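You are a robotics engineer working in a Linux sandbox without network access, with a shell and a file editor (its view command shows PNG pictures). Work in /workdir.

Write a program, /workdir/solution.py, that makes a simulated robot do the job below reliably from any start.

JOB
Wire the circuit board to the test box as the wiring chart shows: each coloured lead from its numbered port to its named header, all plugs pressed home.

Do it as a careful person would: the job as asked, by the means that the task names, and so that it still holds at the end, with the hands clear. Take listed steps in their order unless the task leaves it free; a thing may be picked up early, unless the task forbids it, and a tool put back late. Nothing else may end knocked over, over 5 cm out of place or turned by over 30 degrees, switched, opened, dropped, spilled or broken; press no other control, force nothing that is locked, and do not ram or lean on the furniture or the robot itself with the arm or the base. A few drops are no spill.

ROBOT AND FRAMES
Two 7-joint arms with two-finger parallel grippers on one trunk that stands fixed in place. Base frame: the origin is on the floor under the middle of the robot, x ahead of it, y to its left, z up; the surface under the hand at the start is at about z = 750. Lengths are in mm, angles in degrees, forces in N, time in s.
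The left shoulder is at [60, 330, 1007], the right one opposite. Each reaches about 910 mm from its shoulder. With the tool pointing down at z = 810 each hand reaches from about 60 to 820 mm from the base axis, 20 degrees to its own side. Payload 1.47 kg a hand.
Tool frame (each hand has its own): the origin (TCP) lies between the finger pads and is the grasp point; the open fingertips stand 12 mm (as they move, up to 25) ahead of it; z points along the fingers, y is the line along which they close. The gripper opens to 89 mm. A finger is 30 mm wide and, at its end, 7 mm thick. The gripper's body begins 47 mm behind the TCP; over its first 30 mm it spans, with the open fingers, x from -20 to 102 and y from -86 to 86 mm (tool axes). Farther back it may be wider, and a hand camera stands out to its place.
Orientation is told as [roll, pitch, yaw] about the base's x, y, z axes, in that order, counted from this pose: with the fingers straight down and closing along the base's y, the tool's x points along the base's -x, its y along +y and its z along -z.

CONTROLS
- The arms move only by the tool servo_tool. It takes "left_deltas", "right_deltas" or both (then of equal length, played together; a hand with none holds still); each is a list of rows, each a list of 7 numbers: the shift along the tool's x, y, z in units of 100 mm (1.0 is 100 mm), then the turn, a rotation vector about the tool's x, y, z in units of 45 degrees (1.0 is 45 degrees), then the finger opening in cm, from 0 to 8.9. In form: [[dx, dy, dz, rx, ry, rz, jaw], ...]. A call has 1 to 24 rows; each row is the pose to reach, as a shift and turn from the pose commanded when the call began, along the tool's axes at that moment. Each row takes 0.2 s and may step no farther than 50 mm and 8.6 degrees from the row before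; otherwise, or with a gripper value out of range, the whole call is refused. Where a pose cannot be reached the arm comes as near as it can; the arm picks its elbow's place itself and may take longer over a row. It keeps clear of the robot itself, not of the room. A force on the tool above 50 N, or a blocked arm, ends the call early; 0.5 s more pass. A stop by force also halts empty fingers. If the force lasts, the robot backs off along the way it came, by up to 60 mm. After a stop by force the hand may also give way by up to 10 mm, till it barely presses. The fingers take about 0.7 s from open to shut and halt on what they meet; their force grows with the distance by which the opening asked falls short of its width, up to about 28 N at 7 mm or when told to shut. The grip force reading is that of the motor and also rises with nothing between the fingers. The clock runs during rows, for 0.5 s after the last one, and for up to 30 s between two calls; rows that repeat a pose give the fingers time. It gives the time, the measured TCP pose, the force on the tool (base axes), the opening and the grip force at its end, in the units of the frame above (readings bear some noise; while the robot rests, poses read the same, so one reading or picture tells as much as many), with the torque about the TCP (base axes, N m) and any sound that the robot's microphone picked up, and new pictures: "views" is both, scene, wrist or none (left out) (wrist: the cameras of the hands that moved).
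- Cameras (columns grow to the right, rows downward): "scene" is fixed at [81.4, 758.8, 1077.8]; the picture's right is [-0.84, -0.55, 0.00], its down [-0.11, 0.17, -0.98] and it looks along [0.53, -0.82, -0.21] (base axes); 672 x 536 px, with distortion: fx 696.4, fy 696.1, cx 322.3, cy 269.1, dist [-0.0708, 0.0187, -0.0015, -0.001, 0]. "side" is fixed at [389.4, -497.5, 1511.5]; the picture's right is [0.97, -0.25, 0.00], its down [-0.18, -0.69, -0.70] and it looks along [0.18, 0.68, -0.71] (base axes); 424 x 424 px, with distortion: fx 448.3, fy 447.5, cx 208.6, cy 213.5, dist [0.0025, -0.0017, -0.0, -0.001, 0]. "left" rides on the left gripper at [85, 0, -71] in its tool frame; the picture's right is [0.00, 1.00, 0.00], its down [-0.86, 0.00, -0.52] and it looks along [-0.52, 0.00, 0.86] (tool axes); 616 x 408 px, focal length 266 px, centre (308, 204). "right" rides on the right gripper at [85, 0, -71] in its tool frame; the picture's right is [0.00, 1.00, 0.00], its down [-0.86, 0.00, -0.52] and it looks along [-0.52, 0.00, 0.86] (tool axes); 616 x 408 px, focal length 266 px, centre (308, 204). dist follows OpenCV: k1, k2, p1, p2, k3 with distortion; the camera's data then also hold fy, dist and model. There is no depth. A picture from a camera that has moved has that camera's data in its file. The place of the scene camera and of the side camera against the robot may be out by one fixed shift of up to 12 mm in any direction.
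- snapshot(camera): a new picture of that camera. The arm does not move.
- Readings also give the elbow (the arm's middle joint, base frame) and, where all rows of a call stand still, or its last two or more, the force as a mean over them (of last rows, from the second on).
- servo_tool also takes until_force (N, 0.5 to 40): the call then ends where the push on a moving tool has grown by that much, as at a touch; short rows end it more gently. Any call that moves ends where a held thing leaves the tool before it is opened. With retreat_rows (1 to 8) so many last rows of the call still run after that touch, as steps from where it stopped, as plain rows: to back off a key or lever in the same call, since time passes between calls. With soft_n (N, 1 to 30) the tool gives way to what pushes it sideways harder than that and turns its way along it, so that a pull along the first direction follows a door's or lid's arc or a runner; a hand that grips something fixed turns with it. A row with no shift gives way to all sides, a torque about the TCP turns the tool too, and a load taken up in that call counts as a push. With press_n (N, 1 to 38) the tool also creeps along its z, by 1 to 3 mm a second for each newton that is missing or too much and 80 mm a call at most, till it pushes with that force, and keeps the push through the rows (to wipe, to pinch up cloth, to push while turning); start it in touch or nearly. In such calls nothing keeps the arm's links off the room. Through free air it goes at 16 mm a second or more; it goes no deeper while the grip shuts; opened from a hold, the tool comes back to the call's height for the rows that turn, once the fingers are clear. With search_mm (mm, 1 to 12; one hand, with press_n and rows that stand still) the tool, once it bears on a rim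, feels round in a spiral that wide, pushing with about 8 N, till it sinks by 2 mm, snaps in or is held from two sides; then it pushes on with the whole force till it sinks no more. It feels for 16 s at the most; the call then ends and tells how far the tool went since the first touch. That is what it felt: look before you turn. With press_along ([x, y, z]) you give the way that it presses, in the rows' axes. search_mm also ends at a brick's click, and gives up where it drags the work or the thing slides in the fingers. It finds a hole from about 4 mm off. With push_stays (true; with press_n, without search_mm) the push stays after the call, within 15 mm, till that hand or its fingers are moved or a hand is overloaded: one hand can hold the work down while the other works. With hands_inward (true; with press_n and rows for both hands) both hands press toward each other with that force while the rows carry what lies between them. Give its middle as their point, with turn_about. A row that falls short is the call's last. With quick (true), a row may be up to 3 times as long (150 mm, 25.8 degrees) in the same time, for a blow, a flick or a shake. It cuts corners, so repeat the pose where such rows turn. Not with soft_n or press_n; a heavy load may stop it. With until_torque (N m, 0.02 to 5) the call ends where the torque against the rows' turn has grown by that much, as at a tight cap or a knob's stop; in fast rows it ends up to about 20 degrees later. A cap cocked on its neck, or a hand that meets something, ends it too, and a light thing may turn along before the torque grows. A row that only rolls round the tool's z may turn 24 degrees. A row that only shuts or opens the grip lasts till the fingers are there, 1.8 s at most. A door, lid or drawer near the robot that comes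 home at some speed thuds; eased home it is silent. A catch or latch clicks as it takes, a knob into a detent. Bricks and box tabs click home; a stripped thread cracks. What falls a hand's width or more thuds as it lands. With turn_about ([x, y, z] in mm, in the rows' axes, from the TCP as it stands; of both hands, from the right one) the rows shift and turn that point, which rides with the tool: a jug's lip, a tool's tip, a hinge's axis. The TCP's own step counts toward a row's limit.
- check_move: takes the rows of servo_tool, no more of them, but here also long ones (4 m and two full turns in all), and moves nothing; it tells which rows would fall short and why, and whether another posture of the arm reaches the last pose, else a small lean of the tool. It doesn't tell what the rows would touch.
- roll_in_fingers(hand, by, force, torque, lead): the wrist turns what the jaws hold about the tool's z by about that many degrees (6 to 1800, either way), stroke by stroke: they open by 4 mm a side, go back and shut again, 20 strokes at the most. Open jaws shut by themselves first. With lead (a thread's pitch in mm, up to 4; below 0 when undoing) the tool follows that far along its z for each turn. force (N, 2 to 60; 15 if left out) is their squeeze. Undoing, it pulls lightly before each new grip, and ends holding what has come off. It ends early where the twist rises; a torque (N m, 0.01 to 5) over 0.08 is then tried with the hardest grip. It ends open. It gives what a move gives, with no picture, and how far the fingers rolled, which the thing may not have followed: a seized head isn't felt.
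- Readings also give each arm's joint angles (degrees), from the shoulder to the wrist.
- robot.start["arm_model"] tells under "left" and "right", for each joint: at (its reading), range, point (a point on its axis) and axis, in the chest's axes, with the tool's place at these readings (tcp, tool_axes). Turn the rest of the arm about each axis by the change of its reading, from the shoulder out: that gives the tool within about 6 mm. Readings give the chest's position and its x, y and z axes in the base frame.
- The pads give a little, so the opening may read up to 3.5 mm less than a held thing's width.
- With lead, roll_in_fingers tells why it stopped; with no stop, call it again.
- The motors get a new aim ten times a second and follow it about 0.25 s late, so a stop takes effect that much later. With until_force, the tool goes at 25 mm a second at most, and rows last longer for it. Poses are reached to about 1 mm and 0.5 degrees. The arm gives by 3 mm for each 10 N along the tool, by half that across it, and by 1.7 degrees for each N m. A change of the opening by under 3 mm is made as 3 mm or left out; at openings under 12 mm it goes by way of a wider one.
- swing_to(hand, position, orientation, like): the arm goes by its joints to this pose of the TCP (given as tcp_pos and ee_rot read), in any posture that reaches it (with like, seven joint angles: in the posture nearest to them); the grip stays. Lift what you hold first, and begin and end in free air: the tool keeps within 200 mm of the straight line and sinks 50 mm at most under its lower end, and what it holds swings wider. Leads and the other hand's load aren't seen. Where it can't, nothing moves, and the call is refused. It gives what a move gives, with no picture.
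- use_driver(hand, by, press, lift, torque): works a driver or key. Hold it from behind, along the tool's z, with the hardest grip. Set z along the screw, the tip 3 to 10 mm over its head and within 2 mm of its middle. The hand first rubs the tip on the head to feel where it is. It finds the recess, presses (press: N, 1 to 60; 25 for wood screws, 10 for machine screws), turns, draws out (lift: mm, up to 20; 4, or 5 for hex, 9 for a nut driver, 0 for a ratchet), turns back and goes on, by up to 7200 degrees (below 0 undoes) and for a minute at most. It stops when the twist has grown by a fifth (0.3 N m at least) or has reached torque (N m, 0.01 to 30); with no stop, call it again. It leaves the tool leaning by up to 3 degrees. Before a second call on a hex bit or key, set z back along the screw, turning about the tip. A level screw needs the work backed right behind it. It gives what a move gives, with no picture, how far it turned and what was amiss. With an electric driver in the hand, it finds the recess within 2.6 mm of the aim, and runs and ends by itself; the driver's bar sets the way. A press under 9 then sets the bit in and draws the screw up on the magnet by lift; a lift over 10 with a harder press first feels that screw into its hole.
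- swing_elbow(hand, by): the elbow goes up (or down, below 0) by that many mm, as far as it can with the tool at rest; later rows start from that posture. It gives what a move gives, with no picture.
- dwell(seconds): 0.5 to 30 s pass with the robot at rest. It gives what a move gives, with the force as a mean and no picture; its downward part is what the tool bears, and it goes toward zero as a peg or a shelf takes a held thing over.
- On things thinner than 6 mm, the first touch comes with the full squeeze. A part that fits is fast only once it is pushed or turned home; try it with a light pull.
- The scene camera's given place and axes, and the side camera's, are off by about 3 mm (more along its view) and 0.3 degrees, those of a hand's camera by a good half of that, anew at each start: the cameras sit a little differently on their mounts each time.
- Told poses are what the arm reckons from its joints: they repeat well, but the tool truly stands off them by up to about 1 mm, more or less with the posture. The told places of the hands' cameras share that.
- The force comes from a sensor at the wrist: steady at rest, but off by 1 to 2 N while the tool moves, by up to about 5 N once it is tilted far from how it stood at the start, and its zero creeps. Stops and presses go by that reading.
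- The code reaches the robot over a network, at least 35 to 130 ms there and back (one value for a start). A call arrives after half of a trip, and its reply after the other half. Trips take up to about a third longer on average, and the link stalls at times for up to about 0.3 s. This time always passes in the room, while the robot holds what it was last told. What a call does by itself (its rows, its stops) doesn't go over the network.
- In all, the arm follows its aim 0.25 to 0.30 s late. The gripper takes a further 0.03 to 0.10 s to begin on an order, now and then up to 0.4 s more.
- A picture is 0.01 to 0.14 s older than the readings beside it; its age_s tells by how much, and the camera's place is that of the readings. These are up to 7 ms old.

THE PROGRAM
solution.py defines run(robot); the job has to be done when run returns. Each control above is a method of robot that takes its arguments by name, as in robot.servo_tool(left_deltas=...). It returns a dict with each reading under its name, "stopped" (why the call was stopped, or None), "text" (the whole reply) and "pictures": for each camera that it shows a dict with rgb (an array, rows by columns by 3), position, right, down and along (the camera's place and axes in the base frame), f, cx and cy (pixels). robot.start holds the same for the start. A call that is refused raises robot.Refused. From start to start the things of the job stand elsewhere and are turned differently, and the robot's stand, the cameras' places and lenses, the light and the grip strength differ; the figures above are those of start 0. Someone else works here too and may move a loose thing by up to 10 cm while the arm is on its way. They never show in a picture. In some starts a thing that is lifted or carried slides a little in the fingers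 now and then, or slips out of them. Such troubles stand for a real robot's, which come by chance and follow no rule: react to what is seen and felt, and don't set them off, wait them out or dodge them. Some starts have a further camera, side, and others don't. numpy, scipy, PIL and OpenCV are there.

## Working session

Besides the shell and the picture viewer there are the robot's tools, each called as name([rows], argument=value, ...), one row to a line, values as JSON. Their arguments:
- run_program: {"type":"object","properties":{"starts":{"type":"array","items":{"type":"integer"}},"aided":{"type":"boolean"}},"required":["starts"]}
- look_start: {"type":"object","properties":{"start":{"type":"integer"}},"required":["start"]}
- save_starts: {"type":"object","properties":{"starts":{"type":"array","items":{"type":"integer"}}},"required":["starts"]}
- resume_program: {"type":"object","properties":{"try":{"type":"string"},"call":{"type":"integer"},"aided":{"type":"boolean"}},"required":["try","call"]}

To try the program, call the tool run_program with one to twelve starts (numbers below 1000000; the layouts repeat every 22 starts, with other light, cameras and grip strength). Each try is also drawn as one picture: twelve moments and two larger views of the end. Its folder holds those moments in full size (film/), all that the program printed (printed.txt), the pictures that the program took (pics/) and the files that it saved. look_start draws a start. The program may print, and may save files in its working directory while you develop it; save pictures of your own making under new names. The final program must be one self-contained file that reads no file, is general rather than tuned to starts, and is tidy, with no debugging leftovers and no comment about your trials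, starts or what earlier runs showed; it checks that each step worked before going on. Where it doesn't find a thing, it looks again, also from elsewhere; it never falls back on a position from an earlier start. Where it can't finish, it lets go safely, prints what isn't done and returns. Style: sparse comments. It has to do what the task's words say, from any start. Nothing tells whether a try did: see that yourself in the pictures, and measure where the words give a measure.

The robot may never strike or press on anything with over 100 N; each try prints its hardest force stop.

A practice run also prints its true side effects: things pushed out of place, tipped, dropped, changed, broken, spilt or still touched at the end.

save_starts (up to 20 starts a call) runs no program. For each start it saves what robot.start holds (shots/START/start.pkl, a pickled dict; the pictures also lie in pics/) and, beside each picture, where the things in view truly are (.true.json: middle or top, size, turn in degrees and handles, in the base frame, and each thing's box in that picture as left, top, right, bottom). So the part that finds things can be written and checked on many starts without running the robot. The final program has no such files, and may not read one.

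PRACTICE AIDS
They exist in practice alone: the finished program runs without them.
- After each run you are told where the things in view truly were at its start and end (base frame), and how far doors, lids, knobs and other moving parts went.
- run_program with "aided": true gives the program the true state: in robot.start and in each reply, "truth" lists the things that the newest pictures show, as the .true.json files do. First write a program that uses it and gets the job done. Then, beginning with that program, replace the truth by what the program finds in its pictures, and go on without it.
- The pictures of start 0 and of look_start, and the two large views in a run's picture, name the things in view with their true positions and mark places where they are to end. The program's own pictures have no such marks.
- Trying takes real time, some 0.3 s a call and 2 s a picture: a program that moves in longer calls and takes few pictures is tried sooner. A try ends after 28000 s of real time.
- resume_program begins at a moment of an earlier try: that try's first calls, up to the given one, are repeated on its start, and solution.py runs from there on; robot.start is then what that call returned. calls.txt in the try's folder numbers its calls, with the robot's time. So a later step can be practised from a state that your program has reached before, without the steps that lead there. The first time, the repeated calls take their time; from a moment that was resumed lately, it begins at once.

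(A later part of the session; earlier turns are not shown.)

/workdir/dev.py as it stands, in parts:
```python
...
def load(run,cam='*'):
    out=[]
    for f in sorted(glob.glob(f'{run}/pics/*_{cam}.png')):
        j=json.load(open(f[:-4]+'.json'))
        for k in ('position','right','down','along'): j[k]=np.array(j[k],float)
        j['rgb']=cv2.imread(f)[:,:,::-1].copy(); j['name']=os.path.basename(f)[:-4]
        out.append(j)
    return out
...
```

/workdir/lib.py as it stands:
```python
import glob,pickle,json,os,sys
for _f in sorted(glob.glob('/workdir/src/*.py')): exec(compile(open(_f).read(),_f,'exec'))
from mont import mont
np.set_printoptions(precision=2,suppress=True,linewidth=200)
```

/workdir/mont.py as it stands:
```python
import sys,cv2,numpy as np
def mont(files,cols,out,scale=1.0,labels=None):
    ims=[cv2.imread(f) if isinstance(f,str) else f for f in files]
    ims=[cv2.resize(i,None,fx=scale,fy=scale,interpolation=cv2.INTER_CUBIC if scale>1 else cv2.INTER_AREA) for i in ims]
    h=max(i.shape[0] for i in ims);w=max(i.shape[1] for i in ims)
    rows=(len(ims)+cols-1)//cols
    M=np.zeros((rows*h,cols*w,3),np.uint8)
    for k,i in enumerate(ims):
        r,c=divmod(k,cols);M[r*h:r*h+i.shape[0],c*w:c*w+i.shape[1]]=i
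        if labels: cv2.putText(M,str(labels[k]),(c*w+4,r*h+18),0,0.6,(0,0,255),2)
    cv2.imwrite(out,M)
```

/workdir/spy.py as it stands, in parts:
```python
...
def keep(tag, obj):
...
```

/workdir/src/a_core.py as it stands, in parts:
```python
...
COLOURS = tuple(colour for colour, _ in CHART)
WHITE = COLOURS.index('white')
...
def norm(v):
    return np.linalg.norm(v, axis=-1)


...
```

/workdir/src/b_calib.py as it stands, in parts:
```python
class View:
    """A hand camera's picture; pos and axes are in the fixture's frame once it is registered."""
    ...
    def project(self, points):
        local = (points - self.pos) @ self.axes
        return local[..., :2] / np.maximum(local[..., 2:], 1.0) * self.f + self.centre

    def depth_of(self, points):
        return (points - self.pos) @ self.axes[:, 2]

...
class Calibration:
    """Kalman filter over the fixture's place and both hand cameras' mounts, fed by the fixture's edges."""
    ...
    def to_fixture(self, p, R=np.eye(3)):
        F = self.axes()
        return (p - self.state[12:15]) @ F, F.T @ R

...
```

View /workdir/v/a.png

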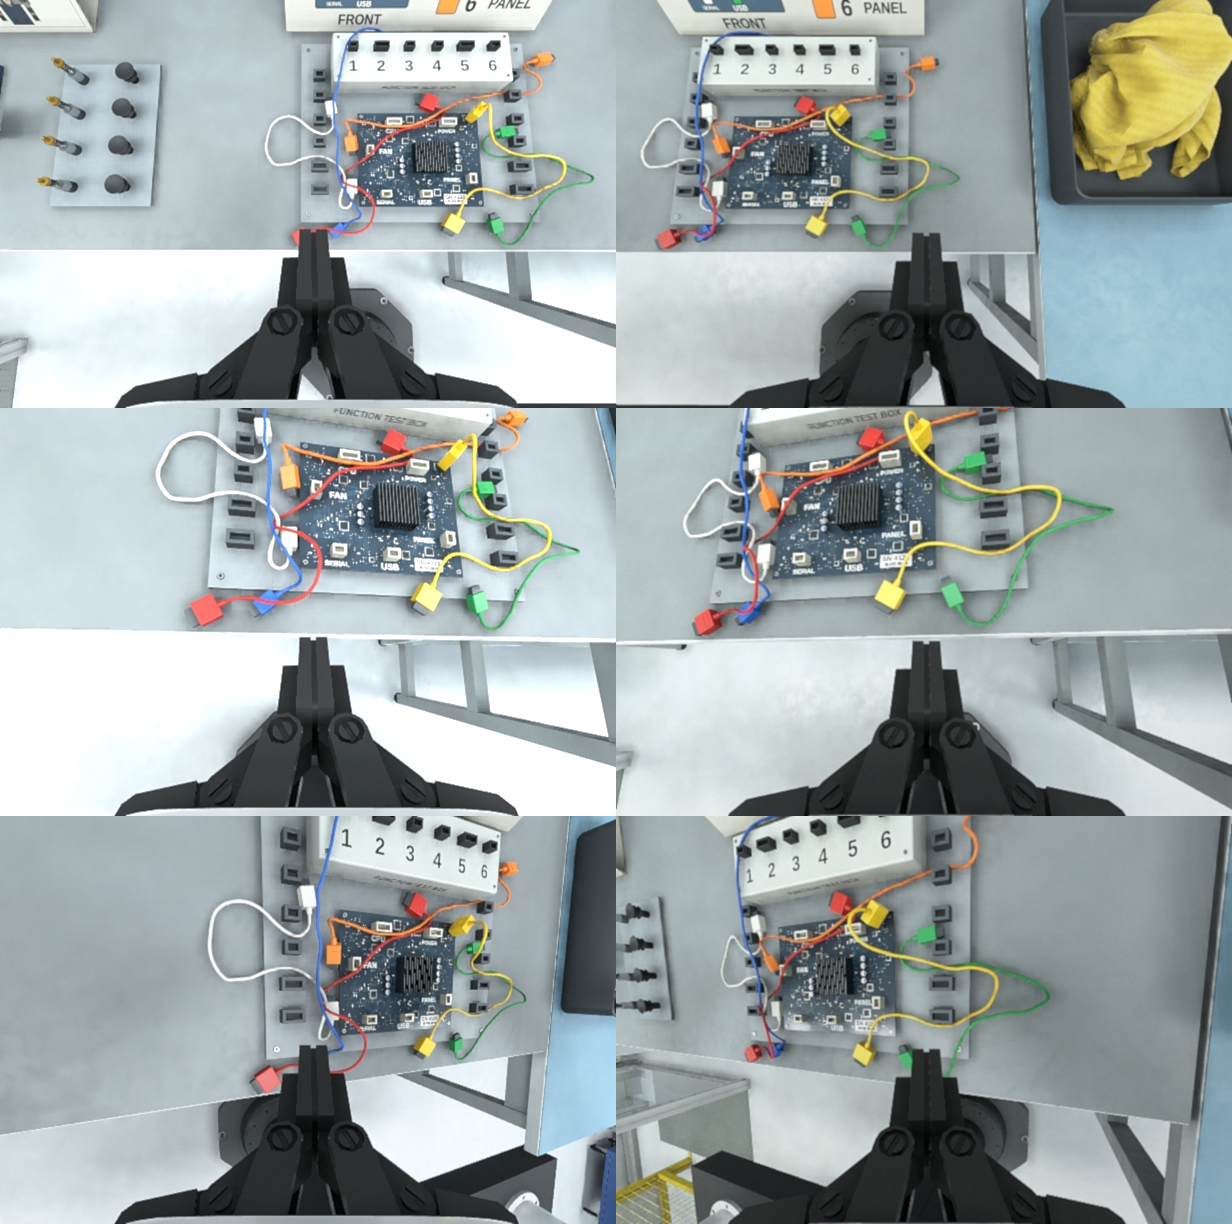

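run_program(starts=[0,1,2,3,4,5,6,8,9,10])

```text
start 0: the program ran to its end; ended at 21 s after 8 calls; force stops 0; side effects: none; picture: runs/008_start0/film.png
truly, at the start (base frame, mm): red lead middle [492.0, 146.0, 775.0]; red plug middle [470.0, -2.0, 765.0], turned -130.0 degrees; red plug middle [517.0, 99.0, 784.0], turned 23.0 degrees; blue lead middle [509.0, 228.0, 762.0]; blue plug middle [455.0, 244.0, 761.0], turned -33.0 degrees; blue plug middle [473.0, 104.0, 765.0], turned 134.0 degrees; white lead middle [559.0, 101.0, 793.0]; white plug middle [629.0, 57.0, 784.0], turned 33.0 degrees; white plug middle [509.0, 47.0, 784.0], turned 14.0 degrees; yellow lead middle [533.0, -2.0, 793.0]; yellow plug middle [647.0, -123.0, 761.0], turned -96.0 degrees; yellow plug middle [502.0, 167.0, 784.0], turned -130.0 degrees; green lead middle [549.0, -79.0, 773.0]; green plug middle [437.0, 63.0, 759.0], turned 28.0 degrees; green plug middle [616.0, -45.0, 764.0], turned -35.0 degrees; orange lead middle [674.0, -142.0, 763.0]
truly, at the end (base frame, mm): red lead middle [492.0, 146.0, 775.0]; red plug middle [470.0, -2.0, 765.0], turned -130.0 degrees; red plug middle [517.0, 99.0, 784.0], turned 23.0 degrees; blue lead middle [509.0, 228.0, 762.0]; blue plug middle [455.0, 244.0, 761.0], turned -33.0 degrees; blue plug middle [473.0, 104.0, 765.0], turned 134.0 degrees; white lead middle [559.0, 101.0, 793.0]; white plug middle [629.0, 57.0, 784.0], turned 33.0 degrees; white plug middle [509.0, 47.0, 784.0], turned 14.0 degrees; yellow lead middle [533.0, -2.0, 793.0]; yellow plug middle [647.0, -123.0, 761.0], turned -96.0 degrees; yellow plug middle [502.0, 167.0, 784.0], turned -130.0 degrees; green lead middle [549.0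, -79.0, 773.0]; green plug middle [437.0, 63.0, 759.0], turned 28.0 degrees; green plug middle [616.0, -45.0, 764.0], turned -35.0 degrees; orange lead middle [674.0, -142.0, 763.0]

start 1: the program ran to its end; ended at 22 s after 7 calls; force stops 0; side effects: none; picture: runs/008_start1/film.png
truly, at the start (base frame, mm): red lead middle [530.0, 111.0, 761.0]; red plug middle [556.0, 34.0, 765.0], turned -27.0 degrees; red plug middle [485.0, 166.0, 757.0], turned 26.0 degrees; blue lead middle [700.0, 47.0, 788.0]; blue plug middle [737.0, 140.0, 756.0], turned -74.0 degrees; white lead middle [665.0, -5.0, 794.0]; white plug middle [586.0, -21.0, 784.0], turned 122.0 degrees; white plug middle [664.0, -135.0, 764.0], turned 168.0 degrees; yellow lead middle [560.0, -94.0, 791.0]; yellow plug middle [629.0, 3.0, 784.0], turned 159.0 degrees; yellow plug middle [630.0, -157.0, 784.0], turned 124.0 degrees; green lead middle [641.0, -104.0, 776.0]; green plug middle [595.0, 46.0, 768.0], turned 175.0 degrees; green plug middle [743.0, -254.0, 766.0], turned -132.0 degrees; orange lead middle [713.0, -79.0, 790.0]; orange plug middle [585.0, -204.0, 765.0], turned 41.0 degrees
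truly, at the end (base frame, mm): red lead middle [530.0, 111.0, 761.0]; red plug middle [556.0, 34.0, 765.0], turned -27.0 degrees; red plug middle [485.0, 166.0, 757.0], turned 26.0 degrees; blue lead middle [700.0, 47.0, 788.0]; blue plug middle [737.0, 140.0, 756.0], turned -74.0 degrees; white lead middle [665.0, -5.0, 794.0]; white plug middle [586.0, -21.0, 784.0], turned 122.0 degrees; white plug middle [664.0, -135.0, 764.0], turned 168.0 degrees; yellow lead middle [560.0, -94.0, 791.0]; yellow plug middle [629.0, 3.0, 784.0], turned 159.0 degrees; yellow plug middle [630.0, -157.0, 784.0], turned 124.0 degrees; green lead middle [641.0, -104.0, 776.0]; green plug middle [595.0, 46.0, 768.0], turned 175.0 degrees; green plug middle [743.0, -254.0, 766.0], turned -132.0 degrees; orange lead middle [713.0, -79.0, 790.0]; orange plug middle [585.0, -204.0, 765.0], turned 41.0 degrees

start 2: the program ran to its end; ended at 21 s after 7 calls; force stops 0; side effects: none; picture: runs/008_start2/film.png
truly, at the start (base frame, mm): red lead middle [549.0, -50.0, 781.0]; red plug middle [583.0, -191.0, 765.0], turned -113.0 degrees; red plug middle [589.0, -37.0, 784.0], turned -174.0 degrees; blue lead middle [529.0, -37.0, 783.0]; blue plug middle [652.0, -119.0, 766.0], turned -141.0 degrees; blue plug middle [473.0, 17.0, 764.0], turned -148.0 degrees; white lead middle [643.0, 62.0, 774.0]; white plug middle [536.0, -33.0, 784.0], turned -169.0 degrees; white plug middle [750.0, 128.0, 756.0], turned 65.0 degrees; yellow lead middle [474.0, -122.0, 776.0]; yellow plug middle [513.0, -73.0, 785.0], turned 135.0 degrees; yellow plug middle [459.0, -25.0, 762.0], turned 43.0 degrees; green lead middle [615.0, -96.0, 777.0]; green plug middle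 [613.0, 42.0, 765.0], turned -68.0 degrees; green plug middle [616.0, -82.0, 784.0], turned 166.0 degrees; orange lead middle [608.0, -105.0, 796.0]
truly, at the end (base frame, mm): red lead middle [549.0, -50.0, 781.0]; red plug middle [583.0, -191.0, 765.0], turned -113.0 degrees; red plug middle [589.0, -37.0, 784.0], turned -174.0 degrees; blue lead middle [529.0, -37.0, 783.0]; blue plug middle [652.0, -119.0, 766.0], turned -141.0 degrees; blue plug middle [473.0, 17.0, 764.0], turned -148.0 degrees; white lead middle [643.0, 62.0, 774.0]; white plug middle [536.0, -33.0, 784.0], turned -169.0 degrees; white plug middle [750.0, 128.0, 756.0], turned 65.0 degrees; yellow lead middle [474.0, -122.0, 776.0]; yellow plug middle [513.0, -73.0, 785.0], turned 135.0 degrees; yellow plug middle [459.0, -25.0, 762.0], turned 43.0 degrees; green lead middle [615.0, -96.0, 777.0]; green plug middle [613.0, 42.0, 765.0], turned -68.0 degrees; green plug middle [616.0, -82.0, 784.0], turned 166.0 degrees; orange lead middle [608.0, -105.0, 796.0]

start 3: the program ran to its end; ended at 22 s after 8 calls; force stops 0; side effects: none; picture: runs/008_start3/film.png
truly, at the start (base frame, mm): red lead middle [571.0, 248.0, 765.0]; red plug middle [759.0, 266.0, 760.0], turned -22.0 degrees; red plug middle [454.0, 227.0, 761.0], turned -24.0 degrees; blue lead middle [597.0, 116.0, 782.0]; blue plug middle [654.0, 0.0, 765.0], turned -141.0 degrees; blue plug middle [528.0, 64.0, 784.0], turned -145.0 degrees; white lead middle [549.0, 157.0, 779.0]; white plug middle [495.0, 44.0, 784.0], turned -92.0 degrees; white plug middle [455.0, 181.0, 762.0], turned 149.0 degrees; yellow lead middle [608.0, 60.0, 776.0]; yellow plug middle [641.0, -38.0, 766.0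], turned 9.0 degrees; yellow plug middle [584.0, 200.0, 764.0], turned -116.0 degrees; green lead middle [474.0, 118.0, 793.0]; green plug middle [498.0, 141.0, 784.0], turned -47.0 degrees; green plug middle [578.0, 174.0, 765.0], turned -83.0 degrees; orange lead middle [553.0, 32.0, 790.0]
truly, at the end (base frame, mm): red lead middle [571.0, 248.0, 765.0]; red plug middle [759.0, 266.0, 760.0], turned -22.0 degrees; red plug middle [454.0, 227.0, 761.0], turned -24.0 degrees; blue lead middle [597.0, 116.0, 782.0]; blue plug middle [654.0, 0.0, 765.0], turned -141.0 degrees; blue plug middle [528.0, 64.0, 784.0], turned -145.0 degrees; white lead middle [549.0, 157.0, 779.0]; white plug middle [495.0, 44.0, 784.0], turned -92.0 degrees; white plug middle [455.0, 181.0, 762.0], turned 149.0 degrees; yellow lead middle [608.0, 60.0, 776.0]; yellow plug middle [641.0, -38.0, 766.0], turned 9.0 degrees; yellow plug middle [584.0, 200.0, 764.0], turned -116.0 degrees; green lead middle [474.0, 118.0, 793.0]; green plug middle [498.0, 141.0, 784.0], turned -47.0 degrees; green plug middle [578.0, 174.0, 765.0], turned -83.0 degrees; orange lead middle [553.0, 32.0, 790.0]

start 4: the program ran to its end; ended at 15 s after 5 calls; force stops 0; side effects: none; picture: runs/008_start4/film.png
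truly, at the start (base frame, mm): red lead middle [614.0, 126.0, 774.0]; red plug middle [513.0, -6.0, 784.0], turned -28.0 degrees; red plug middle [729.0, 205.0, 761.0], turned 156.0 degrees; blue lead middle [598.0, -3.0, 777.0]; blue plug middle [532.0, 80.0, 765.0], turned 128.0 degrees; blue plug middle [543.0, -145.0, 765.0], turned 140.0 degrees; white lead middle [682.0, 123.0, 770.0]; white plug middle [659.0, 71.0, 765.0], turned -9.0 degrees; white plug middle [749.0, 121.0, 765.0], turned 31.0 degrees; yellow lead middle [449.0, -128.0, 765.0]; yellow plug middle [459.0, 11.0, 762.0], turned -28.0 degrees; yellow plug middle [486.0, -194.0, 768.0], turned 88.0 degrees; green lead middle [481.0, -184.0, 769.0]; green plug middle [439.0, -186.0, 756.0], turned -92.0 degrees; green plug middle [429.0, -125.0, 757.0], turned 87.0 degrees; orange lead middle [616.0, -6.0, 793.0]
truly, at the end (base frame, mm): red lead middle [614.0, 126.0, 774.0]; red plug middle [513.0, -6.0, 784.0], turned -28.0 degrees; red plug middle [729.0, 205.0, 761.0], turned 156.0 degrees; blue lead middle [598.0, -3.0, 777.0]; blue plug middle [532.0, 80.0, 765.0], turned 128.0 degrees; blue plug middle [543.0, -145.0, 765.0], turned 140.0 degrees; white lead middle [682.0, 123.0, 770.0]; white plug middle [659.0, 71.0, 765.0], turned -9.0 degrees; white plug middle [749.0, 121.0, 765.0], turned 31.0 degrees; yellow lead middle [449.0, -128.0, 765.0]; yellow plug middle [459.0, 11.0, 762.0], turned -28.0 degrees; yellow plug middle [486.0, -194.0, 768.0], turned 88.0 degrees; green lead middle [481.0, -184.0, 769.0]; green plug middle [439.0, -186.0, 756.0], turned -92.0 degrees; green plug middle [429.0, -125.0, 757.0], turned 87.0 degrees; orange lead middle [616.0, -6.0, 793.0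]

start 5: the program ran to its end; ended at 20 s after 7 calls; force stops 0; side effects: none; picture: runs/008_start5/film.png
truly, at the start (base frame, mm): red lead middle [508.0, -87.0, 798.0]; red plug middle [508.0, -156.0, 784.0], turned -116.0 degrees; red plug middle [497.0, -116.0, 784.0], turned 33.0 degrees; blue lead middle [602.0, 197.0, 757.0]; blue plug middle [499.0, 203.0, 756.0], turned -33.0 degrees; blue plug middle [742.0, 142.0, 759.0], turned 160.0 degrees; white lead middle [657.0, 16.0, 772.0]; white plug middle [664.0, -42.0, 768.0], turned -11.0 degrees; white plug middle [658.0, -87.0, 766.0], turned 146.0 degrees; yellow lead middle [586.0, -185.0, 785.0]; yellow plug middle [747.0, -254.0, 764.0], turned -99.0 degrees; yellow plug middle [543.0, -40.0, 784.0], turned -144.0 degrees; green lead middle [621.0, -240.0, 774.0]; green plug middle [613.0, -203.0, 765.0], turned -76.0 degrees; green plug middle [602.0, -132.0, 784.0], turned -76.0 degrees; orange lead middle [567.0, -222.0, 779.0]
truly, at the end (base frame, mm): red lead middle [508.0, -87.0, 798.0]; red plug middle [508.0, -156.0, 784.0], turned -116.0 degrees; red plug middle [497.0, -116.0, 784.0], turned 33.0 degrees; blue lead middle [602.0, 197.0, 757.0]; blue plug middle [499.0, 203.0, 756.0], turned -33.0 degrees; blue plug middle [742.0, 142.0, 759.0], turned 160.0 degrees; white lead middle [657.0, 16.0, 772.0]; white plug middle [664.0, -42.0, 768.0], turned -11.0 degrees; white plug middle [658.0, -87.0, 766.0], turned 146.0 degrees; yellow lead middle [586.0, -185.0, 785.0]; yellow plug middle [747.0, -254.0, 764.0], turned -99.0 degrees; yellow plug middle [543.0, -40.0, 784.0], turned -144.0 degrees; green lead middle [621.0, -240.0, 774.0]; green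 plug middle [613.0, -203.0, 765.0], turned -76.0 degrees; green plug middle [602.0, -132.0, 784.0], turned -76.0 degrees; orange lead middle [567.0, -222.0, 779.0]

start 6: the program ran to its end; ended at 20 s after 7 calls; force stops 0; side effects: none; picture: runs/008_start6/film.png
truly, at the start (base frame, mm): red lead middle [529.0, 140.0, 788.0]; red plug middle [444.0, 188.0, 756.0], turned 35.0 degrees; red plug middle [558.0, 23.0, 784.0], turned 143.0 degrees; blue lead middle [591.0, 180.0, 775.0]; blue plug middle [572.0, 98.0, 784.0], turned 118.0 degrees; blue plug middle [549.0, 190.0, 766.0], turned -99.0 degrees; white lead middle [526.0, 251.0, 766.0]; white plug middle [489.0, 304.0, 756.0], turned -135.0 degrees; white plug middle [500.0, 183.0, 766.0], turned -14.0 degrees; yellow lead middle [599.0, -91.0, 771.0]; yellow plug middle [655.0, 3.0, 766.0], turned -102.0 degrees; yellow plug middle [645.0, -143.0, 757.0], turned 93.0 degrees; green lead middle [625.0, -146.0, 758.0]; green plug middle [427.0, -99.0, 757.0], turned 106.0 degrees; green plug middle [754.0, -163.0, 756.0], turned 24.0 degrees; orange lead middle [636.0, -80.0, 774.0]
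truly, at the end (base frame, mm): red lead middle [529.0, 140.0, 788.0]; red plug middle [444.0, 188.0, 756.0], turned 35.0 degrees; red plug middle [558.0, 23.0, 784.0], turned 143.0 degrees; blue lead middle [591.0, 180.0, 775.0]; blue plug middle [572.0, 98.0, 784.0], turned 118.0 degrees; blue plug middle [549.0, 190.0, 766.0], turned -99.0 degrees; white lead middle [526.0, 251.0, 766.0]; white plug middle [489.0, 304.0, 756.0], turned -135.0 degrees; white plug middle [500.0, 183.0, 766.0], turned -14.0 degrees; yellow lead middle [599.0, -91.0, 771.0]; yellow plug middle [655.0, 3.0, 766.0], turned -102.0 degrees; yellow plug middle [645.0, -143.0, 757.0], turned 93.0 degrees; green lead middle [625.0, -146.0, 758.0]; green plug middle [427.0, -99.0, 757.0], turned 106.0 degrees; green plug middle [754.0, -163.0, 756.0], turned 24.0 degrees; orange lead middle [636.0, -80.0, 774.0]

start 8: the program ran to its end; ended at 15 s after 5 calls; force stops 0; side effects: none; picture: runs/008_start8/film.png
truly, at the start (base frame, mm): red lead middle [488.0, 36.0, 764.0]; red plug middle [453.0, 141.0, 758.0], turned -85.0 degrees; red plug middle [438.0, -138.0, 758.0], turned 80.0 degrees; blue lead middle [546.0, 19.0, 791.0]; blue plug middle [614.0, 56.0, 784.0], turned 51.0 degrees; blue plug middle [507.0, -91.0, 784.0], turned 25.0 degrees; white lead middle [538.0, -26.0, 788.0]; white plug middle [500.0, -137.0, 765.0], turned -111.0 degrees; white plug middle [575.0, 86.0, 769.0], turned -37.0 degrees; yellow lead middle [586.0, -256.0, 765.0]; yellow plug middle [654.0, -138.0, 764.0], turned -73.0 degrees; yellow plug middle [478.0, -237.0, 756.0], turned -22.0 degrees; green lead middle [652.0, -173.0, 776.0]; green plug middle [745.0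, -258.0, 756.0], turned -81.0 degrees; green plug middle [653.0, -68.0, 765.0], turned -154.0 degrees; orange lead middle [646.0, -85.0, 785.0]
truly, at the end (base frame, mm): red lead middle [488.0, 36.0, 764.0]; red plug middle [453.0, 141.0, 758.0], turned -85.0 degrees; red plug middle [438.0, -138.0, 758.0], turned 80.0 degrees; blue lead middle [546.0, 19.0, 791.0]; blue plug middle [614.0, 56.0, 784.0], turned 51.0 degrees; blue plug middle [507.0, -91.0, 784.0], turned 25.0 degrees; white lead middle [538.0, -26.0, 788.0]; white plug middle [500.0, -137.0, 765.0], turned -111.0 degrees; white plug middle [575.0, 86.0, 769.0], turned -37.0 degrees; yellow lead middle [586.0, -256.0, 765.0]; yellow plug middle [654.0, -138.0, 764.0], turned -73.0 degrees; yellow plug middle [478.0, -237.0, 756.0], turned -22.0 degrees; green lead middle [652.0, -173.0, 776.0]; green plug middle [745.0, -258.0, 756.0], turned -81.0 degrees; green plug middle [653.0, -68.0, 765.0], turned -154.0 degrees; orange lead middle [646.0, -85.0, 785.0]

start 9: the program ran to its end; ended at 15 s after 6 calls; force stops 0; side effects: none; picture: runs/008_start9/film.png
truly, at the start (base frame, mm): red lead middle [488.0, -54.0, 770.0]; red plug middle [509.0, -88.0, 764.0], turned 84.0 degrees; red plug middle [471.0, -70.0, 764.0], turned 10.0 degrees; blue lead middle [626.0, 120.0, 789.0]; blue plug middle [636.0, 31.0, 784.0], turned 133.0 degrees; blue plug middle [626.0, 140.0, 768.0], turned 44.0 degrees; white lead middle [600.0, 160.0, 780.0]; white plug middle [744.0, 224.0, 757.0], turned -53.0 degrees; white plug middle [498.0, 72.0, 784.0], turned 90.0 degrees; yellow lead middle [565.0, -16.0, 776.0]; yellow plug middle [608.0, -106.0, 766.0], turned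 -19.0 degrees; yellow plug middle [510.0, 135.0, 764.0], turned 116.0 degrees; green lead middle [612.0, -200.0, 760.0]; green plug middle [442.0, -170.0, 756.0], turned 48.0 degrees; green plug middle [748.0, -149.0, 765.0], turned -150.0 degrees; orange lead middle [748.0, -19.0, 783.0]
truly, at the end (base frame, mm): red lead middle [488.0, -54.0, 770.0]; red plug middle [509.0, -88.0, 764.0], turned 84.0 degrees; red plug middle [471.0, -70.0, 764.0], turned 10.0 degrees; blue lead middle [626.0, 120.0, 789.0]; blue plug middle [636.0, 31.0, 784.0], turned 133.0 degrees; blue plug middle [626.0, 140.0, 768.0], turned 44.0 degrees; white lead middle [600.0, 160.0, 780.0]; white plug middle [744.0, 224.0, 757.0], turned -53.0 degrees; white plug middle [498.0, 72.0, 784.0], turned 90.0 degrees; yellow lead middle [565.0, -16.0, 776.0]; yellow plug middle [608.0, -106.0, 766.0], turned -19.0 degrees; yellow plug middle [510.0, 135.0, 764.0], turned 116.0 degrees; green lead middle [612.0, -200.0, 760.0]; green plug middle [442.0, -170.0, 756.0], turned 48.0 degrees; green plug middle [748.0, -149.0, 765.0], turned -150.0 degrees; orange lead middle [748.0, -19.0, 783.0]

start 10: the program ran to its end; ended at 20 s after 8 calls; force stops 0; side effects: none; picture: runs/008_start10/film.png
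truly, at the start (base frame, mm): red lead middle [608.0, 156.0, 776.0]; red plug middle [654.0, 140.0, 765.0], turned 14.0 degrees; red plug middle [657.0, 82.0, 765.0], turned -37.0 degrees; blue lead middle [663.0, 129.0, 795.0]; blue plug middle [554.0, 19.0, 777.0], turned -99.0 degrees; blue plug middle [769.0, 153.0, 764.0], turned 173.0 degrees; white lead middle [543.0, 170.0, 786.0]; white plug middle [442.0, 115.0, 758.0], turned 126.0 degrees; white plug middle [552.0, 75.0, 784.0], turned -144.0 degrees; yellow lead middle [555.0, 22.0, 799.0]; yellow plug middle [601.0, 22.0, 784.0], turned 48.0 degrees; yellow plug middle [604.0, 98.0, 784.0], turned 155.0 degrees; green lead middle [564.0, 51.0, 790.0]; green plug middle [454.0, -45.0, 761.0], turned 28.0 degrees; green plug middle [565.0, 185.0, 780.0], turned -28.0 degrees; orange lead middle [669.0, 34.0, 786.0]
truly, at the end (base frame, mm): red lead middle [608.0, 156.0, 776.0]; red plug middle [654.0, 140.0, 765.0], turned 14.0 degrees; red plug middle [657.0, 82.0, 765.0], turned -37.0 degrees; blue lead middle [663.0, 129.0, 795.0]; blue plug middle [554.0, 19.0, 777.0], turned -99.0 degrees; blue plug middle [769.0, 153.0, 764.0], turned 173.0 degrees; white lead middle [543.0, 170.0, 786.0]; white plug middle [442.0, 115.0, 758.0], turned 126.0 degrees; white plug middle [552.0, 75.0, 784.0], turned -144.0 degrees; yellow lead middle [555.0, 22.0, 799.0]; yellow plug middle [601.0, 22.0, 784.0], turned 48.0 degrees; yellow plug middle [604.0, 98.0, 784.0], turned 155.0 degrees; green lead middle [564.0, 51.0, 790.0]; green plug middle [454.0, -45.0, 761.0], turned 28.0 degrees; green plug middle [565.0, 185.0, 780.0], turned -28.0 degrees; orange lead middle [669.0, 34.0, 786.0]
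```

run_program(starts=[11,13,14,15,16,17,18,19,20,21])

```text
start 11: the program ran to its end; ended at 20 s after 7 calls; force stops 0; side effects: none; picture: runs/009_start11/film.png
truly, at the start (base frame, mm): red lead middle [504.0, 144.0, 775.0]; red plug middle [536.0, 234.0, 764.0], turned -114.0 degrees; red plug middle [453.0, 39.0, 760.0], turned 40.0 degrees; blue lead middle [517.0, 281.0, 766.0]; blue plug middle [444.0, 231.0, 756.0], turned 31.0 degrees; blue plug middle [571.0, 250.0, 765.0], turned -96.0 degrees; white lead middle [566.0, 216.0, 769.0]; white plug middle [660.0, 253.0, 771.0], turned -64.0 degrees; white plug middle [463.0, 128.0, 764.0], turned -103.0 degrees; yellow lead middle [626.0, -46.0, 778.0]; yellow plug middle [624.0, 4.0, 765.0], turned -48.0 degrees; yellow plug middle [632.0, 38.0, 784.0], turned 8.0 degrees; green lead middle [657.0, 80.0, 797.0]; green plug middle [635.0, 127.0, 784.0], turned 84.0 degrees; green plug middle [540.0, 7.0, 765.0], turned 113.0 degrees; orange lead middle [615.0, -59.0, 764.0]
truly, at the end (base frame, mm): red lead middle [504.0, 144.0, 775.0]; red plug middle [536.0, 234.0, 764.0], turned -114.0 degrees; red plug middle [453.0, 39.0, 760.0], turned 40.0 degrees; blue lead middle [517.0, 281.0, 766.0]; blue plug middle [444.0, 231.0, 756.0], turned 31.0 degrees; blue plug middle [571.0, 250.0, 765.0], turned -96.0 degrees; white lead middle [566.0, 216.0, 769.0]; white plug middle [660.0, 253.0, 771.0], turned -64.0 degrees; white plug middle [463.0, 128.0, 764.0], turned -103.0 degrees; yellow lead middle [626.0, -46.0, 778.0]; yellow plug middle [624.0, 4.0, 765.0], turned -48.0 degrees; yellow plug middle [632.0, 38.0, 784.0], turned 8.0 degrees; green lead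 middle [657.0, 80.0, 797.0]; green plug middle [635.0, 127.0, 784.0], turned 84.0 degrees; green plug middle [540.0, 7.0, 765.0], turned 113.0 degrees; orange lead middle [615.0, -59.0, 764.0]

start 13: the program ran to its end; ended at 21 s after 7 calls; force stops 0; side effects: none; picture: runs/009_start13/film.png
truly, at the start (base frame, mm): red lead middle [424.0, -68.0, 732.0]; red plug middle [447.0, -36.0, 757.0], turned 60.0 degrees; red plug middle [464.0, -1.0, 773.0], turned -37.0 degrees; blue lead middle [566.0, 243.0, 760.0]; blue plug middle [442.0, 200.0, 756.0], turned 162.0 degrees; blue plug middle [572.0, 134.0, 766.0], turned -144.0 degrees; white lead middle [575.0, 17.0, 772.0]; white plug middle [664.0, 120.0, 765.0], turned -4.0 degrees; white plug middle [601.0, -97.0, 764.0], turned 16.0 degrees; yellow lead middle [478.0, -13.0, 799.0]; yellow plug middle [531.0, 93.0, 784.0], turned -79.0 degrees; yellow plug middle [530.0, -29.0, 784.0], turned -146.0 degrees; green lead middle [602.0, -83.0, 775.0]; green plug middle [543.0, -88.0, 764.0], turned -102.0 degrees; green plug middle [619.0, 37.0, 784.0], turned -36.0 degrees; orange lead middle [669.0, -30.0, 778.0]
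truly, at the end (base frame, mm): red lead middle [424.0, -68.0, 732.0]; red plug middle [447.0, -36.0, 757.0], turned 60.0 degrees; red plug middle [464.0, -1.0, 773.0], turned -37.0 degrees; blue lead middle [566.0, 243.0, 760.0]; blue plug middle [442.0, 200.0, 756.0], turned 162.0 degrees; blue plug middle [572.0, 134.0, 766.0], turned -144.0 degrees; white lead middle [575.0, 17.0, 772.0]; white plug middle [664.0, 120.0, 765.0], turned -4.0 degrees; white plug middle [601.0, -97.0, 764.0], turned 16.0 degrees; yellow lead middle [478.0, -13.0, 799.0]; yellow plug middle [531.0, 93.0, 784.0], turned -79.0 degrees; yellow plug middle [530.0, -29.0, 784.0], turned -146.0 degrees; green lead middle [602.0, -83.0, 775.0]; green plug middle [543.0, -88.0, 764.0], turned -102.0 degrees; green plug middle [619.0, 37.0, 784.0], turned -36.0 degrees; orange lead middle [669.0, -30.0, 778.0]

start 14: the program ran to its end; ended at 15 s after 5 calls; force stops 0; side effects: none; picture: runs/009_start14/film.png
truly, at the start (base frame, mm): red lead middle [536.0, 195.0, 775.0]; red plug middle [601.0, 114.0, 784.0], turned -20.0 degrees; red plug middle [479.0, 185.0, 764.0], turned -93.0 degrees; blue lead middle [728.0, -1.0, 780.0]; blue plug middle [655.0, 93.0, 766.0], turned -71.0 degrees; blue plug middle [767.0, -124.0, 764.0], turned 84.0 degrees; white lead middle [477.0, 84.0, 768.0]; white plug middle [442.0, 36.0, 756.0], turned -85.0 degrees; white plug middle [454.0, 108.0, 760.0], turned -135.0 degrees; yellow lead middle [612.0, -197.0, 764.0]; yellow plug middle [627.0, -95.0, 768.0], turned -16.0 degrees; yellow plug middle [526.0, -89.0, 768.0], turned 17.0 degrees; green lead middle [691.0, -64.0, 783.0]; green plug middle [763.0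, -177.0, 756.0], turned 72.0 degrees; green plug middle [582.0, 51.0, 781.0], turned 33.0 degrees; orange lead middle [579.0, 46.0, 782.0]
truly, at the end (base frame, mm): red lead middle [536.0, 195.0, 775.0]; red plug middle [601.0, 114.0, 784.0], turned -20.0 degrees; red plug middle [479.0, 185.0, 764.0], turned -93.0 degrees; blue lead middle [728.0, -1.0, 780.0]; blue plug middle [655.0, 93.0, 766.0], turned -71.0 degrees; blue plug middle [767.0, -124.0, 764.0], turned 84.0 degrees; white lead middle [477.0, 84.0, 768.0]; white plug middle [442.0, 36.0, 756.0], turned -85.0 degrees; white plug middle [454.0, 108.0, 760.0], turned -135.0 degrees; yellow lead middle [612.0, -197.0, 764.0]; yellow plug middle [627.0, -95.0, 768.0], turned -16.0 degrees; yellow plug middle [526.0, -89.0, 768.0], turned 17.0 degrees; green lead middle [691.0, -64.0, 783.0]; green plug middle [763.0, -177.0, 756.0], turned 72.0 degrees; green plug middle [582.0, 51.0, 781.0], turned 33.0 degrees; orange lead middle [579.0, 46.0, 782.0]

start 15: the program ran to its end; ended at 20 s after 7 calls; force stops 0; side effects: none; picture: runs/009_start15/film.png
truly, at the start (base frame, mm): red lead middle [588.0, -20.0, 770.0]; red plug middle [655.0, -132.0, 766.0], turned 50.0 degrees; red plug middle [578.0, 52.0, 766.0], turned -105.0 degrees; blue lead middle [543.0, 27.0, 780.0]; blue plug middle [511.0, -111.0, 784.0], turned 170.0 degrees; blue plug middle [477.0, 155.0, 756.0], turned 121.0 degrees; white lead middle [622.0, -5.0, 781.0]; white plug middle [777.0, -10.0, 757.0], turned -19.0 degrees; white plug middle [457.0, 16.0, 764.0], turned 6.0 degrees; yellow lead middle [526.0, -186.0, 789.0]; yellow plug middle [476.0, -242.0, 764.0], turned -102.0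 degrees; yellow plug middle [498.0, -72.0, 784.0], turned 86.0 degrees; green lead middle [545.0, -175.0, 767.0]; green plug middle [465.0, -72.0, 764.0], turned -81.0 degrees; green plug middle [634.0, -196.0, 764.0], turned 106.0 degrees; orange lead middle [628.0, -141.0, 790.0]
truly, at the end (base frame, mm): red lead middle [588.0, -20.0, 770.0]; red plug middle [655.0, -132.0, 766.0], turned 50.0 degrees; red plug middle [578.0, 52.0, 766.0], turned -105.0 degrees; blue lead middle [543.0, 27.0, 780.0]; blue plug middle [511.0, -111.0, 784.0], turned 170.0 degrees; blue plug middle [477.0, 155.0, 756.0], turned 121.0 degrees; white lead middle [622.0, -5.0, 781.0]; white plug middle [777.0, -10.0, 757.0], turned -19.0 degrees; white plug middle [457.0, 16.0, 764.0], turned 6.0 degrees; yellow lead middle [526.0, -186.0, 789.0]; yellow plug middle [476.0, -242.0, 764.0], turned -102.0 degrees; yellow plug middle [498.0, -72.0, 784.0], turned 86.0 degrees; green lead middle [545.0, -175.0, 767.0]; green plug middle [465.0, -72.0, 764.0], turned -81.0 degrees; green plug middle [634.0, -196.0, 764.0], turned 106.0 degrees; orange lead middle [628.0, -141.0, 790.0]

start 16: the program ran to its end; ended at 22 s after 8 calls; force stops 0; side effects: none; picture: runs/009_start16/film.png
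truly, at the start (base frame, mm): red lead middle [531.0, 119.0, 759.0]; red plug middle [460.0, 29.0, 762.0], turned -123.0 degrees; red plug middle [640.0, 34.0, 764.0], turned -94.0 degrees; blue lead middle [570.0, 170.0, 755.0]; blue plug middle [756.0, 145.0, 757.0], turned 177.0 degrees; blue plug middle [419.0, 133.0, 756.0], turned -89.0 degrees; white lead middle [492.0, -119.0, 781.0]; white plug middle [550.0, -144.0, 780.0], turned 58.0 degrees; white plug middle [572.0, -59.0, 784.0], turned -31.0 degrees; yellow lead middle [524.0, -217.0, 774.0]; yellow plug middle [606.0, -159.0, 784.0], turned -121.0 degrees; yellow plug middle [456.0, -156.0, 761.0], turned -72.0 degrees; green lead middle [537.0, -218.0, 768.0]; green plug middle [555.0, -194.0, 764.0], turned -129.0 degrees; green plug middle [475.0, -115.0, 764.0], turned -21.0 degrees; orange lead middle [606.0, -54.0, 773.0]
truly, at the end (base frame, mm): red lead middle [531.0, 119.0, 759.0]; red plug middle [460.0, 29.0, 762.0], turned -123.0 degrees; red plug middle [640.0, 34.0, 764.0], turned -94.0 degrees; blue lead middle [570.0, 170.0, 755.0]; blue plug middle [756.0, 145.0, 757.0], turned 177.0 degrees; blue plug middle [419.0, 133.0, 756.0], turned -89.0 degrees; white lead middle [492.0, -119.0, 781.0]; white plug middle [550.0, -144.0, 780.0], turned 58.0 degrees; white plug middle [572.0, -59.0, 784.0], turned -31.0 degrees; yellow lead middle [524.0, -217.0, 774.0]; yellow plug middle [606.0, -159.0, 784.0], turned -121.0 degrees; yellow plug middle [456.0, -156.0, 761.0], turned -72.0 degrees; green lead middle [537.0, -218.0, 768.0]; green plug middle [555.0, -194.0, 764.0], turned -129.0 degrees; green plug middle [475.0, -115.0, 764.0], turned -21.0 degrees; orange lead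 middle [606.0, -54.0, 773.0]

start 17: the program ran to its end; ended at 15 s after 5 calls; force stops 0; side effects: none; picture: runs/009_start17/film.png
truly, at the start (base frame, mm): red lead middle [477.0, 12.0, 767.0]; red plug middle [470.0, -89.0, 764.0], turned 18.0 degrees; red plug middle [523.0, 137.0, 764.0], turned 88.0 degrees; blue lead middle [632.0, 202.0, 771.0]; blue plug middle [601.0, 132.0, 766.0], turned 152.0 degrees; blue plug middle [479.0, 180.0, 764.0], turned 116.0 degrees; white lead middle [711.0, 1.0, 799.0]; white plug middle [675.0, 161.0, 781.0], turned 5.0 degrees; white plug middle [722.0, -137.0, 764.0], turned -16.0 degrees; yellow lead middle [593.0, -90.0, 782.0]; yellow plug middle [634.0, -108.0, 766.0], turned 45.0 degrees; yellow plug middle [628.0, -56.0, 784.0], turned 83.0 degrees; green lead middle [522.0, -31.0, 783.0]; green plug middle [472.0, -10.0, 765.0], turned -78.0 degrees; green plug middle [532.0, 42.0, 784.0], turned 118.0 degrees; orange lead middle [632.0, 33.0, 793.0]
truly, at the end (base frame, mm): red lead middle [477.0, 12.0, 767.0]; red plug middle [470.0, -89.0, 764.0], turned 18.0 degrees; red plug middle [523.0, 137.0, 764.0], turned 88.0 degrees; blue lead middle [632.0, 202.0, 771.0]; blue plug middle [601.0, 132.0, 766.0], turned 152.0 degrees; blue plug middle [479.0, 180.0, 764.0], turned 116.0 degrees; white lead middle [711.0, 1.0, 799.0]; white plug middle [675.0, 161.0, 781.0], turned 5.0 degrees; white plug middle [722.0, -137.0, 764.0], turned -16.0 degrees; yellow lead middle [593.0, -90.0, 782.0]; yellow plug middle [634.0, -108.0, 766.0], turned 45.0 degrees; yellow plug middle [628.0, -56.0, 784.0], turned 83.0 degrees; green lead middle [522.0, -31.0, 783.0]; green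 plug middle [472.0, -10.0, 765.0], turned -78.0 degrees; green plug middle [532.0, 42.0, 784.0], turned 118.0 degrees; orange lead middle [632.0, 33.0, 793.0]

start 18: the program ran to its end; ended at 21 s after 7 calls; force stops 0; side effects: none; picture: runs/009_start18/film.png
truly, at the start (base frame, mm): red lead middle [512.0, 114.0, 773.0]; red plug middle [434.0, 84.0, 756.0], turned -132.0 degrees; red plug middle [518.0, -41.0, 766.0], turned -179.0 degrees; blue lead middle [449.0, 153.0, 774.0]; blue plug middle [477.0, 72.0, 768.0], turned -83.0 degrees; blue plug middle [478.0, 139.0, 769.0], turned 121.0 degrees; white lead middle [562.0, 115.0, 767.0]; white plug middle [657.0, -37.0, 771.0], turned 28.0 degrees; white plug middle [463.0, 288.0, 756.0], turned -55.0 degrees; yellow lead middle [733.0, 26.0, 789.0]; yellow plug middle [632.0, 53.0, 784.0], turned -140.0 degrees; yellow plug middle [754.0, -105.0, 764.0], turned 128.0 degrees; green lead middle [581.0, 64.0, 781.0]; green plug middle [519.0, 181.0, 764.0], turned 96.0 degrees; green plug middle [655.0, 101.0, 774.0], turned 62.0 degrees; orange lead middle [580.0, 70.0, 790.0]
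truly, at the end (base frame, mm): red lead middle [512.0, 114.0, 773.0]; red plug middle [434.0, 84.0, 756.0], turned -132.0 degrees; red plug middle [518.0, -41.0, 766.0], turned -179.0 degrees; blue lead middle [449.0, 153.0, 774.0]; blue plug middle [477.0, 72.0, 768.0], turned -83.0 degrees; blue plug middle [478.0, 139.0, 769.0], turned 121.0 degrees; white lead middle [562.0, 115.0, 767.0]; white plug middle [657.0, -37.0, 771.0], turned 28.0 degrees; white plug middle [463.0, 288.0, 756.0], turned -55.0 degrees; yellow lead middle [733.0, 26.0, 789.0]; yellow plug middle [632.0, 53.0, 784.0], turned -140.0 degrees; yellow plug middle [754.0, -105.0, 764.0], turned 128.0 degrees; green lead middle [581.0, 64.0, 781.0]; green plug middle [519.0, 181.0, 764.0], turned 96.0 degrees; green plug middle [655.0, 101.0, 774.0], turned 62.0 degrees; orange lead middle [580.0, 70.0, 790.0]

start 19: the program ran to its end; ended at 16 s after 6 calls; force stops 0; side effects: none; picture: runs/009_start19/film.png
truly, at the start (base frame, mm): red lead middle [448.0, 62.0, 761.0]; red plug middle [458.0, -107.0, 762.0], turned -86.0 degrees; red plug middle [440.0, 173.0, 765.0], turned -35.0 degrees; blue lead middle [580.0, 71.0, 781.0]; blue plug middle [604.0, -9.0, 784.0], turned 23.0 degrees; blue plug middle [457.0, 80.0, 762.0], turned 74.0 degrees; white lead middle [563.0, 87.0, 783.0]; white plug middle [494.0, 141.0, 769.0], turned 144.0 degrees; white plug middle [446.0, 113.0, 758.0], turned 90.0 degrees; yellow lead middle [530.0, -73.0, 777.0]; yellow plug middle [566.0, -51.0, 786.0], turned 28.0 degrees; yellow plug middle [467.0, 45.0, 764.0], turned -6.0 degrees; green lead middle [605.0, 25.0, 787.0]; green plug middle [544.0, 72.0,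 784.0], turned 97.0 degrees; green plug middle [655.0, 72.0, 767.0], turned 120.0 degrees; orange lead middle [632.0, -39.0, 786.0]
truly, at the end (base frame, mm): red lead middle [448.0, 62.0, 761.0]; red plug middle [458.0, -107.0, 762.0], turned -86.0 degrees; red plug middle [440.0, 173.0, 765.0], turned -35.0 degrees; blue lead middle [580.0, 71.0, 781.0]; blue plug middle [604.0, -9.0, 784.0], turned 23.0 degrees; blue plug middle [457.0, 80.0, 762.0], turned 74.0 degrees; white lead middle [563.0, 87.0, 783.0]; white plug middle [494.0, 141.0, 769.0], turned 144.0 degrees; white plug middle [446.0, 113.0, 758.0], turned 90.0 degrees; yellow lead middle [530.0, -73.0, 777.0]; yellow plug middle [566.0, -51.0, 786.0], turned 28.0 degrees; yellow plug middle [467.0, 45.0, 764.0], turned -6.0 degrees; green lead middle [605.0, 25.0, 787.0]; green plug middle [544.0, 72.0, 784.0], turned 97.0 degrees; green plug middle [655.0, 72.0, 767.0], turned 120.0 degrees; orange lead middle [632.0, -39.0, 786.0]

start 20: the program ran to its end; ended at 22 s after 8 calls; force stops 0; side effects: none; picture: runs/009_start20/film.png
truly, at the start (base frame, mm): red lead middle [594.0, 89.0, 801.0]; red plug middle [658.0, 97.0, 764.0], turned -162.0 degrees; red plug middle [509.0, 42.0, 784.0], turned 96.0 degrees; blue lead middle [559.0, 78.0, 776.0]; blue plug middle [650.0, -30.0, 767.0], turned -119.0 degrees; blue plug middle [429.0, 34.0, 758.0], turned 77.0 degrees; white lead middle [603.0, 198.0, 765.0]; white plug middle [452.0, 83.0, 760.0], turned 144.0 degrees; white plug middle [660.0, 162.0, 764.0], turned 149.0 degrees; yellow lead middle [586.0, -48.0, 777.0]; yellow plug middle [519.0, -42.0, 766.0], turned -171.0 degrees; yellow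 plug middle [653.0, 41.0, 778.0], turned -47.0 degrees; green lead middle [530.0, -4.0, 785.0]; green plug middle [599.0, 71.0, 784.0], turned -137.0 degrees; green plug middle [476.0, 2.0, 766.0], turned 155.0 degrees; orange lead middle [557.0, -54.0, 779.0]
truly, at the end (base frame, mm): red lead middle [594.0, 89.0, 801.0]; red plug middle [658.0, 97.0, 764.0], turned -162.0 degrees; red plug middle [509.0, 42.0, 784.0], turned 96.0 degrees; blue lead middle [559.0, 78.0, 776.0]; blue plug middle [650.0, -30.0, 767.0], turned -119.0 degrees; blue plug middle [429.0, 34.0, 758.0], turned 77.0 degrees; white lead middle [603.0, 198.0, 765.0]; white plug middle [452.0, 83.0, 760.0], turned 144.0 degrees; white plug middle [660.0, 162.0, 764.0], turned 149.0 degrees; yellow lead middle [586.0, -48.0, 777.0]; yellow plug middle [519.0, -42.0, 766.0], turned -171.0 degrees; yellow plug middle [653.0, 41.0, 778.0], turned -47.0 degrees; green lead middle [530.0, -4.0, 785.0]; green plug middle [599.0, 71.0, 784.0], turned -137.0 degrees; green plug middle [476.0, 2.0, 766.0], turned 155.0 degrees; orange lead middle [557.0, -54.0, 779.0]

start 21: the program ran to its end; ended at 22 s after 7 calls; force stops 0; side effects: none; picture: runs/009_start21/film.png
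truly, at the start (base frame, mm): red lead middle [512.0, 38.0, 783.0]; red plug middle [601.0, 48.0, 784.0], turned -119.0 degrees; red plug middle [437.0, -75.0, 759.0], turned 115.0 degrees; blue lead middle [599.0, 75.0, 786.0]; blue plug middle [461.0, 87.0, 764.0], turned -5.0 degrees; blue plug middle [767.0, 86.0, 765.0], turned -7.0 degrees; white lead middle [510.0, 258.0, 763.0]; white plug middle [480.0, 313.0, 759.0], turned -61.0 degrees; white plug middle [422.0, 219.0, 757.0], turned 62.0 degrees; yellow lead middle [582.0, 93.0, 783.0]; yellow plug middle [566.0, 200.0, 765.0], turned -42.0 degrees; yellow plug middle [656.0, -3.0, 767.0], turned 126.0 degrees; green lead middle [564.0, -29.0, 776.0]; green plug middle [527.0, 67.0, 784.0], turned -9.0 degrees; green plug middle [477.0, -69.0, 764.0], turned 90.0 degrees; orange lead middle [542.0, 19.0, 792.0]
truly, at the end (base frame, mm): red lead middle [512.0, 38.0, 783.0]; red plug middle [601.0, 48.0, 784.0], turned -119.0 degrees; red plug middle [437.0, -75.0, 759.0], turned 115.0 degrees; blue lead middle [599.0, 75.0, 786.0]; blue plug middle [461.0, 87.0, 764.0], turned -5.0 degrees; blue plug middle [767.0, 86.0, 765.0], turned -7.0 degrees; white lead middle [510.0, 258.0, 763.0]; white plug middle [480.0, 313.0, 759.0], turned -61.0 degrees; white plug middle [422.0, 219.0, 757.0], turned 62.0 degrees; yellow lead middle [582.0, 93.0, 783.0]; yellow plug middle [566.0, 200.0, 765.0], turned -42.0 degrees; yellow plug middle [656.0, -3.0, 767.0], turned 126.0 degrees; green lead middle [564.0, -29.0, 776.0]; green plug middle [527.0, 67.0, 784.0], turned -9.0 degrees; green plug middle [477.0, -69.0, 764.0], turned 90.0 degrees; orange lead middle [542.0, 19.0, 792.0]
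```

```bash
cd /workdir; cat >> lib.py <<'EOF'
_idx={}
def pic_index(run):
    if run not in _idx:
        L=[]
        for f in glob.glob(f'{run}/pics/*_left.json')+glob.glob(f'{run}/pics/*_right.json'):
            L.append((int(os.path.basename(f).split('_')[0]),np.array(json.load(open(f))['position'],float),f[:-5]+'.png'))
        _idx[run]=sorted(L,key=lambda x:x[0])
    return _idx[run]
def pic_file(run,tag,pos):
    n=int(tag.split('_')[0]);c=[x for x in pic_index(run) if norm(x[1]-pos)<0.051]
    if len(c)>1:
        same=[k for k,_,_,r in calls(run) for p in r['pictures'].values() if norm(np.array(p['position'])-pos)<0.051]
        if n in same and len(same)==len(c): return c[same.index(n)][2]
    return c[-1][2]
def stream(f):
    out=[]
    with open(f,'rb') as o:
        while True:
            try: out.append(pickle.load(o))
            except EOFError: return out
_calls={}
def calls(run):
    if run not in _calls: _calls[run]=stream(run+'/calls.pkl')
    return _calls[run]
def mkview(run,d):
    v=View.__new__(View);v.__dict__.update(d);v.labels=None;v.path=pic_file(run,d['file'],d['told_pos']);v.rgb=cv2.imread(v.path)[:,:,::-1].copy();return v
def kept(run,tag=None): return [k for k in stream(run+'/keep.pkl') if tag is None or k[0]==tag]
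def survey_run(i): return sorted(glob.glob(f'/workdir/runs/00[789]_start{i}'))[0]
def first_survey(i):
    run=survey_run(i);d=kept(run,'survey')[0][2];c=Calibration();c.state=d['state']
    return [mkview(run,v) for v in d['views']],c
def truth(i,c):
    T={}
    for s in (i,i+22):
      for f in glob.glob(f'/workdir/shots/{s}/pics/*.true.json'):
        j=json.load(open(f)); j=j if isinstance(j,list) else j.get('things',j)
        for t in j:
            if 'plug' in t['name']: T[t['name'],tuple(t['centre'])]=t
    return [(COLOURS.index(t['name'].split()[0]),c.to_fixture(np.array(t['centre'],float))[0],t) for t in T.values()]
def crop(v,p,half=32,s=4,gamma=1.0):
    u=v.project(np.array(p,float));k=s*v.depth_of(np.array(p,float))/v.f;n=int(2*half*s)
    M=np.array([[k,0,n/2-k*u[0]],[0,k,n/2-k*u[1]]])
    im=cv2.warpAffine(v.rgb[...,::-1].copy(),M,(n,n),flags=cv2.INTER_CUBIC)
    if gamma!=1: im=(255*(im/255)**gamma).astype(np.uint8)
    return im,lambda X:(v.project(X)*k+M[:,2])
EOF
grep -h "None" runs/00[89]*/log.txt | awk '{print $7}' | sort -n | awk '{a[NR]=$1} END{print a[1],a[int(NR*.1)],a[int(NR/2)],a[NR]}'; grep -h "fell\|Error" runs/00[89]*/log.txt
cat > t3.py <<'EOF'
from lib import *
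ims=[]
for i,k in ((0,0),(4,1),(8,1),(9,0),(16,0),(17,0),(18,0),(20,1)):
    V,c=first_survey(i);p=[t[1] for t in truth(i,c) if t[0]==WHITE][k]
    ims+=[crop(v,p,30,3)[0] for v in V[:8]]+[np.zeros((180,180,3),np.uint8)]*(8-len(V[:8]))
mont(ims,8,'v/a.png')
EOF
python t3.py
```

```text
0.41 0.59 0.78 0.93
```

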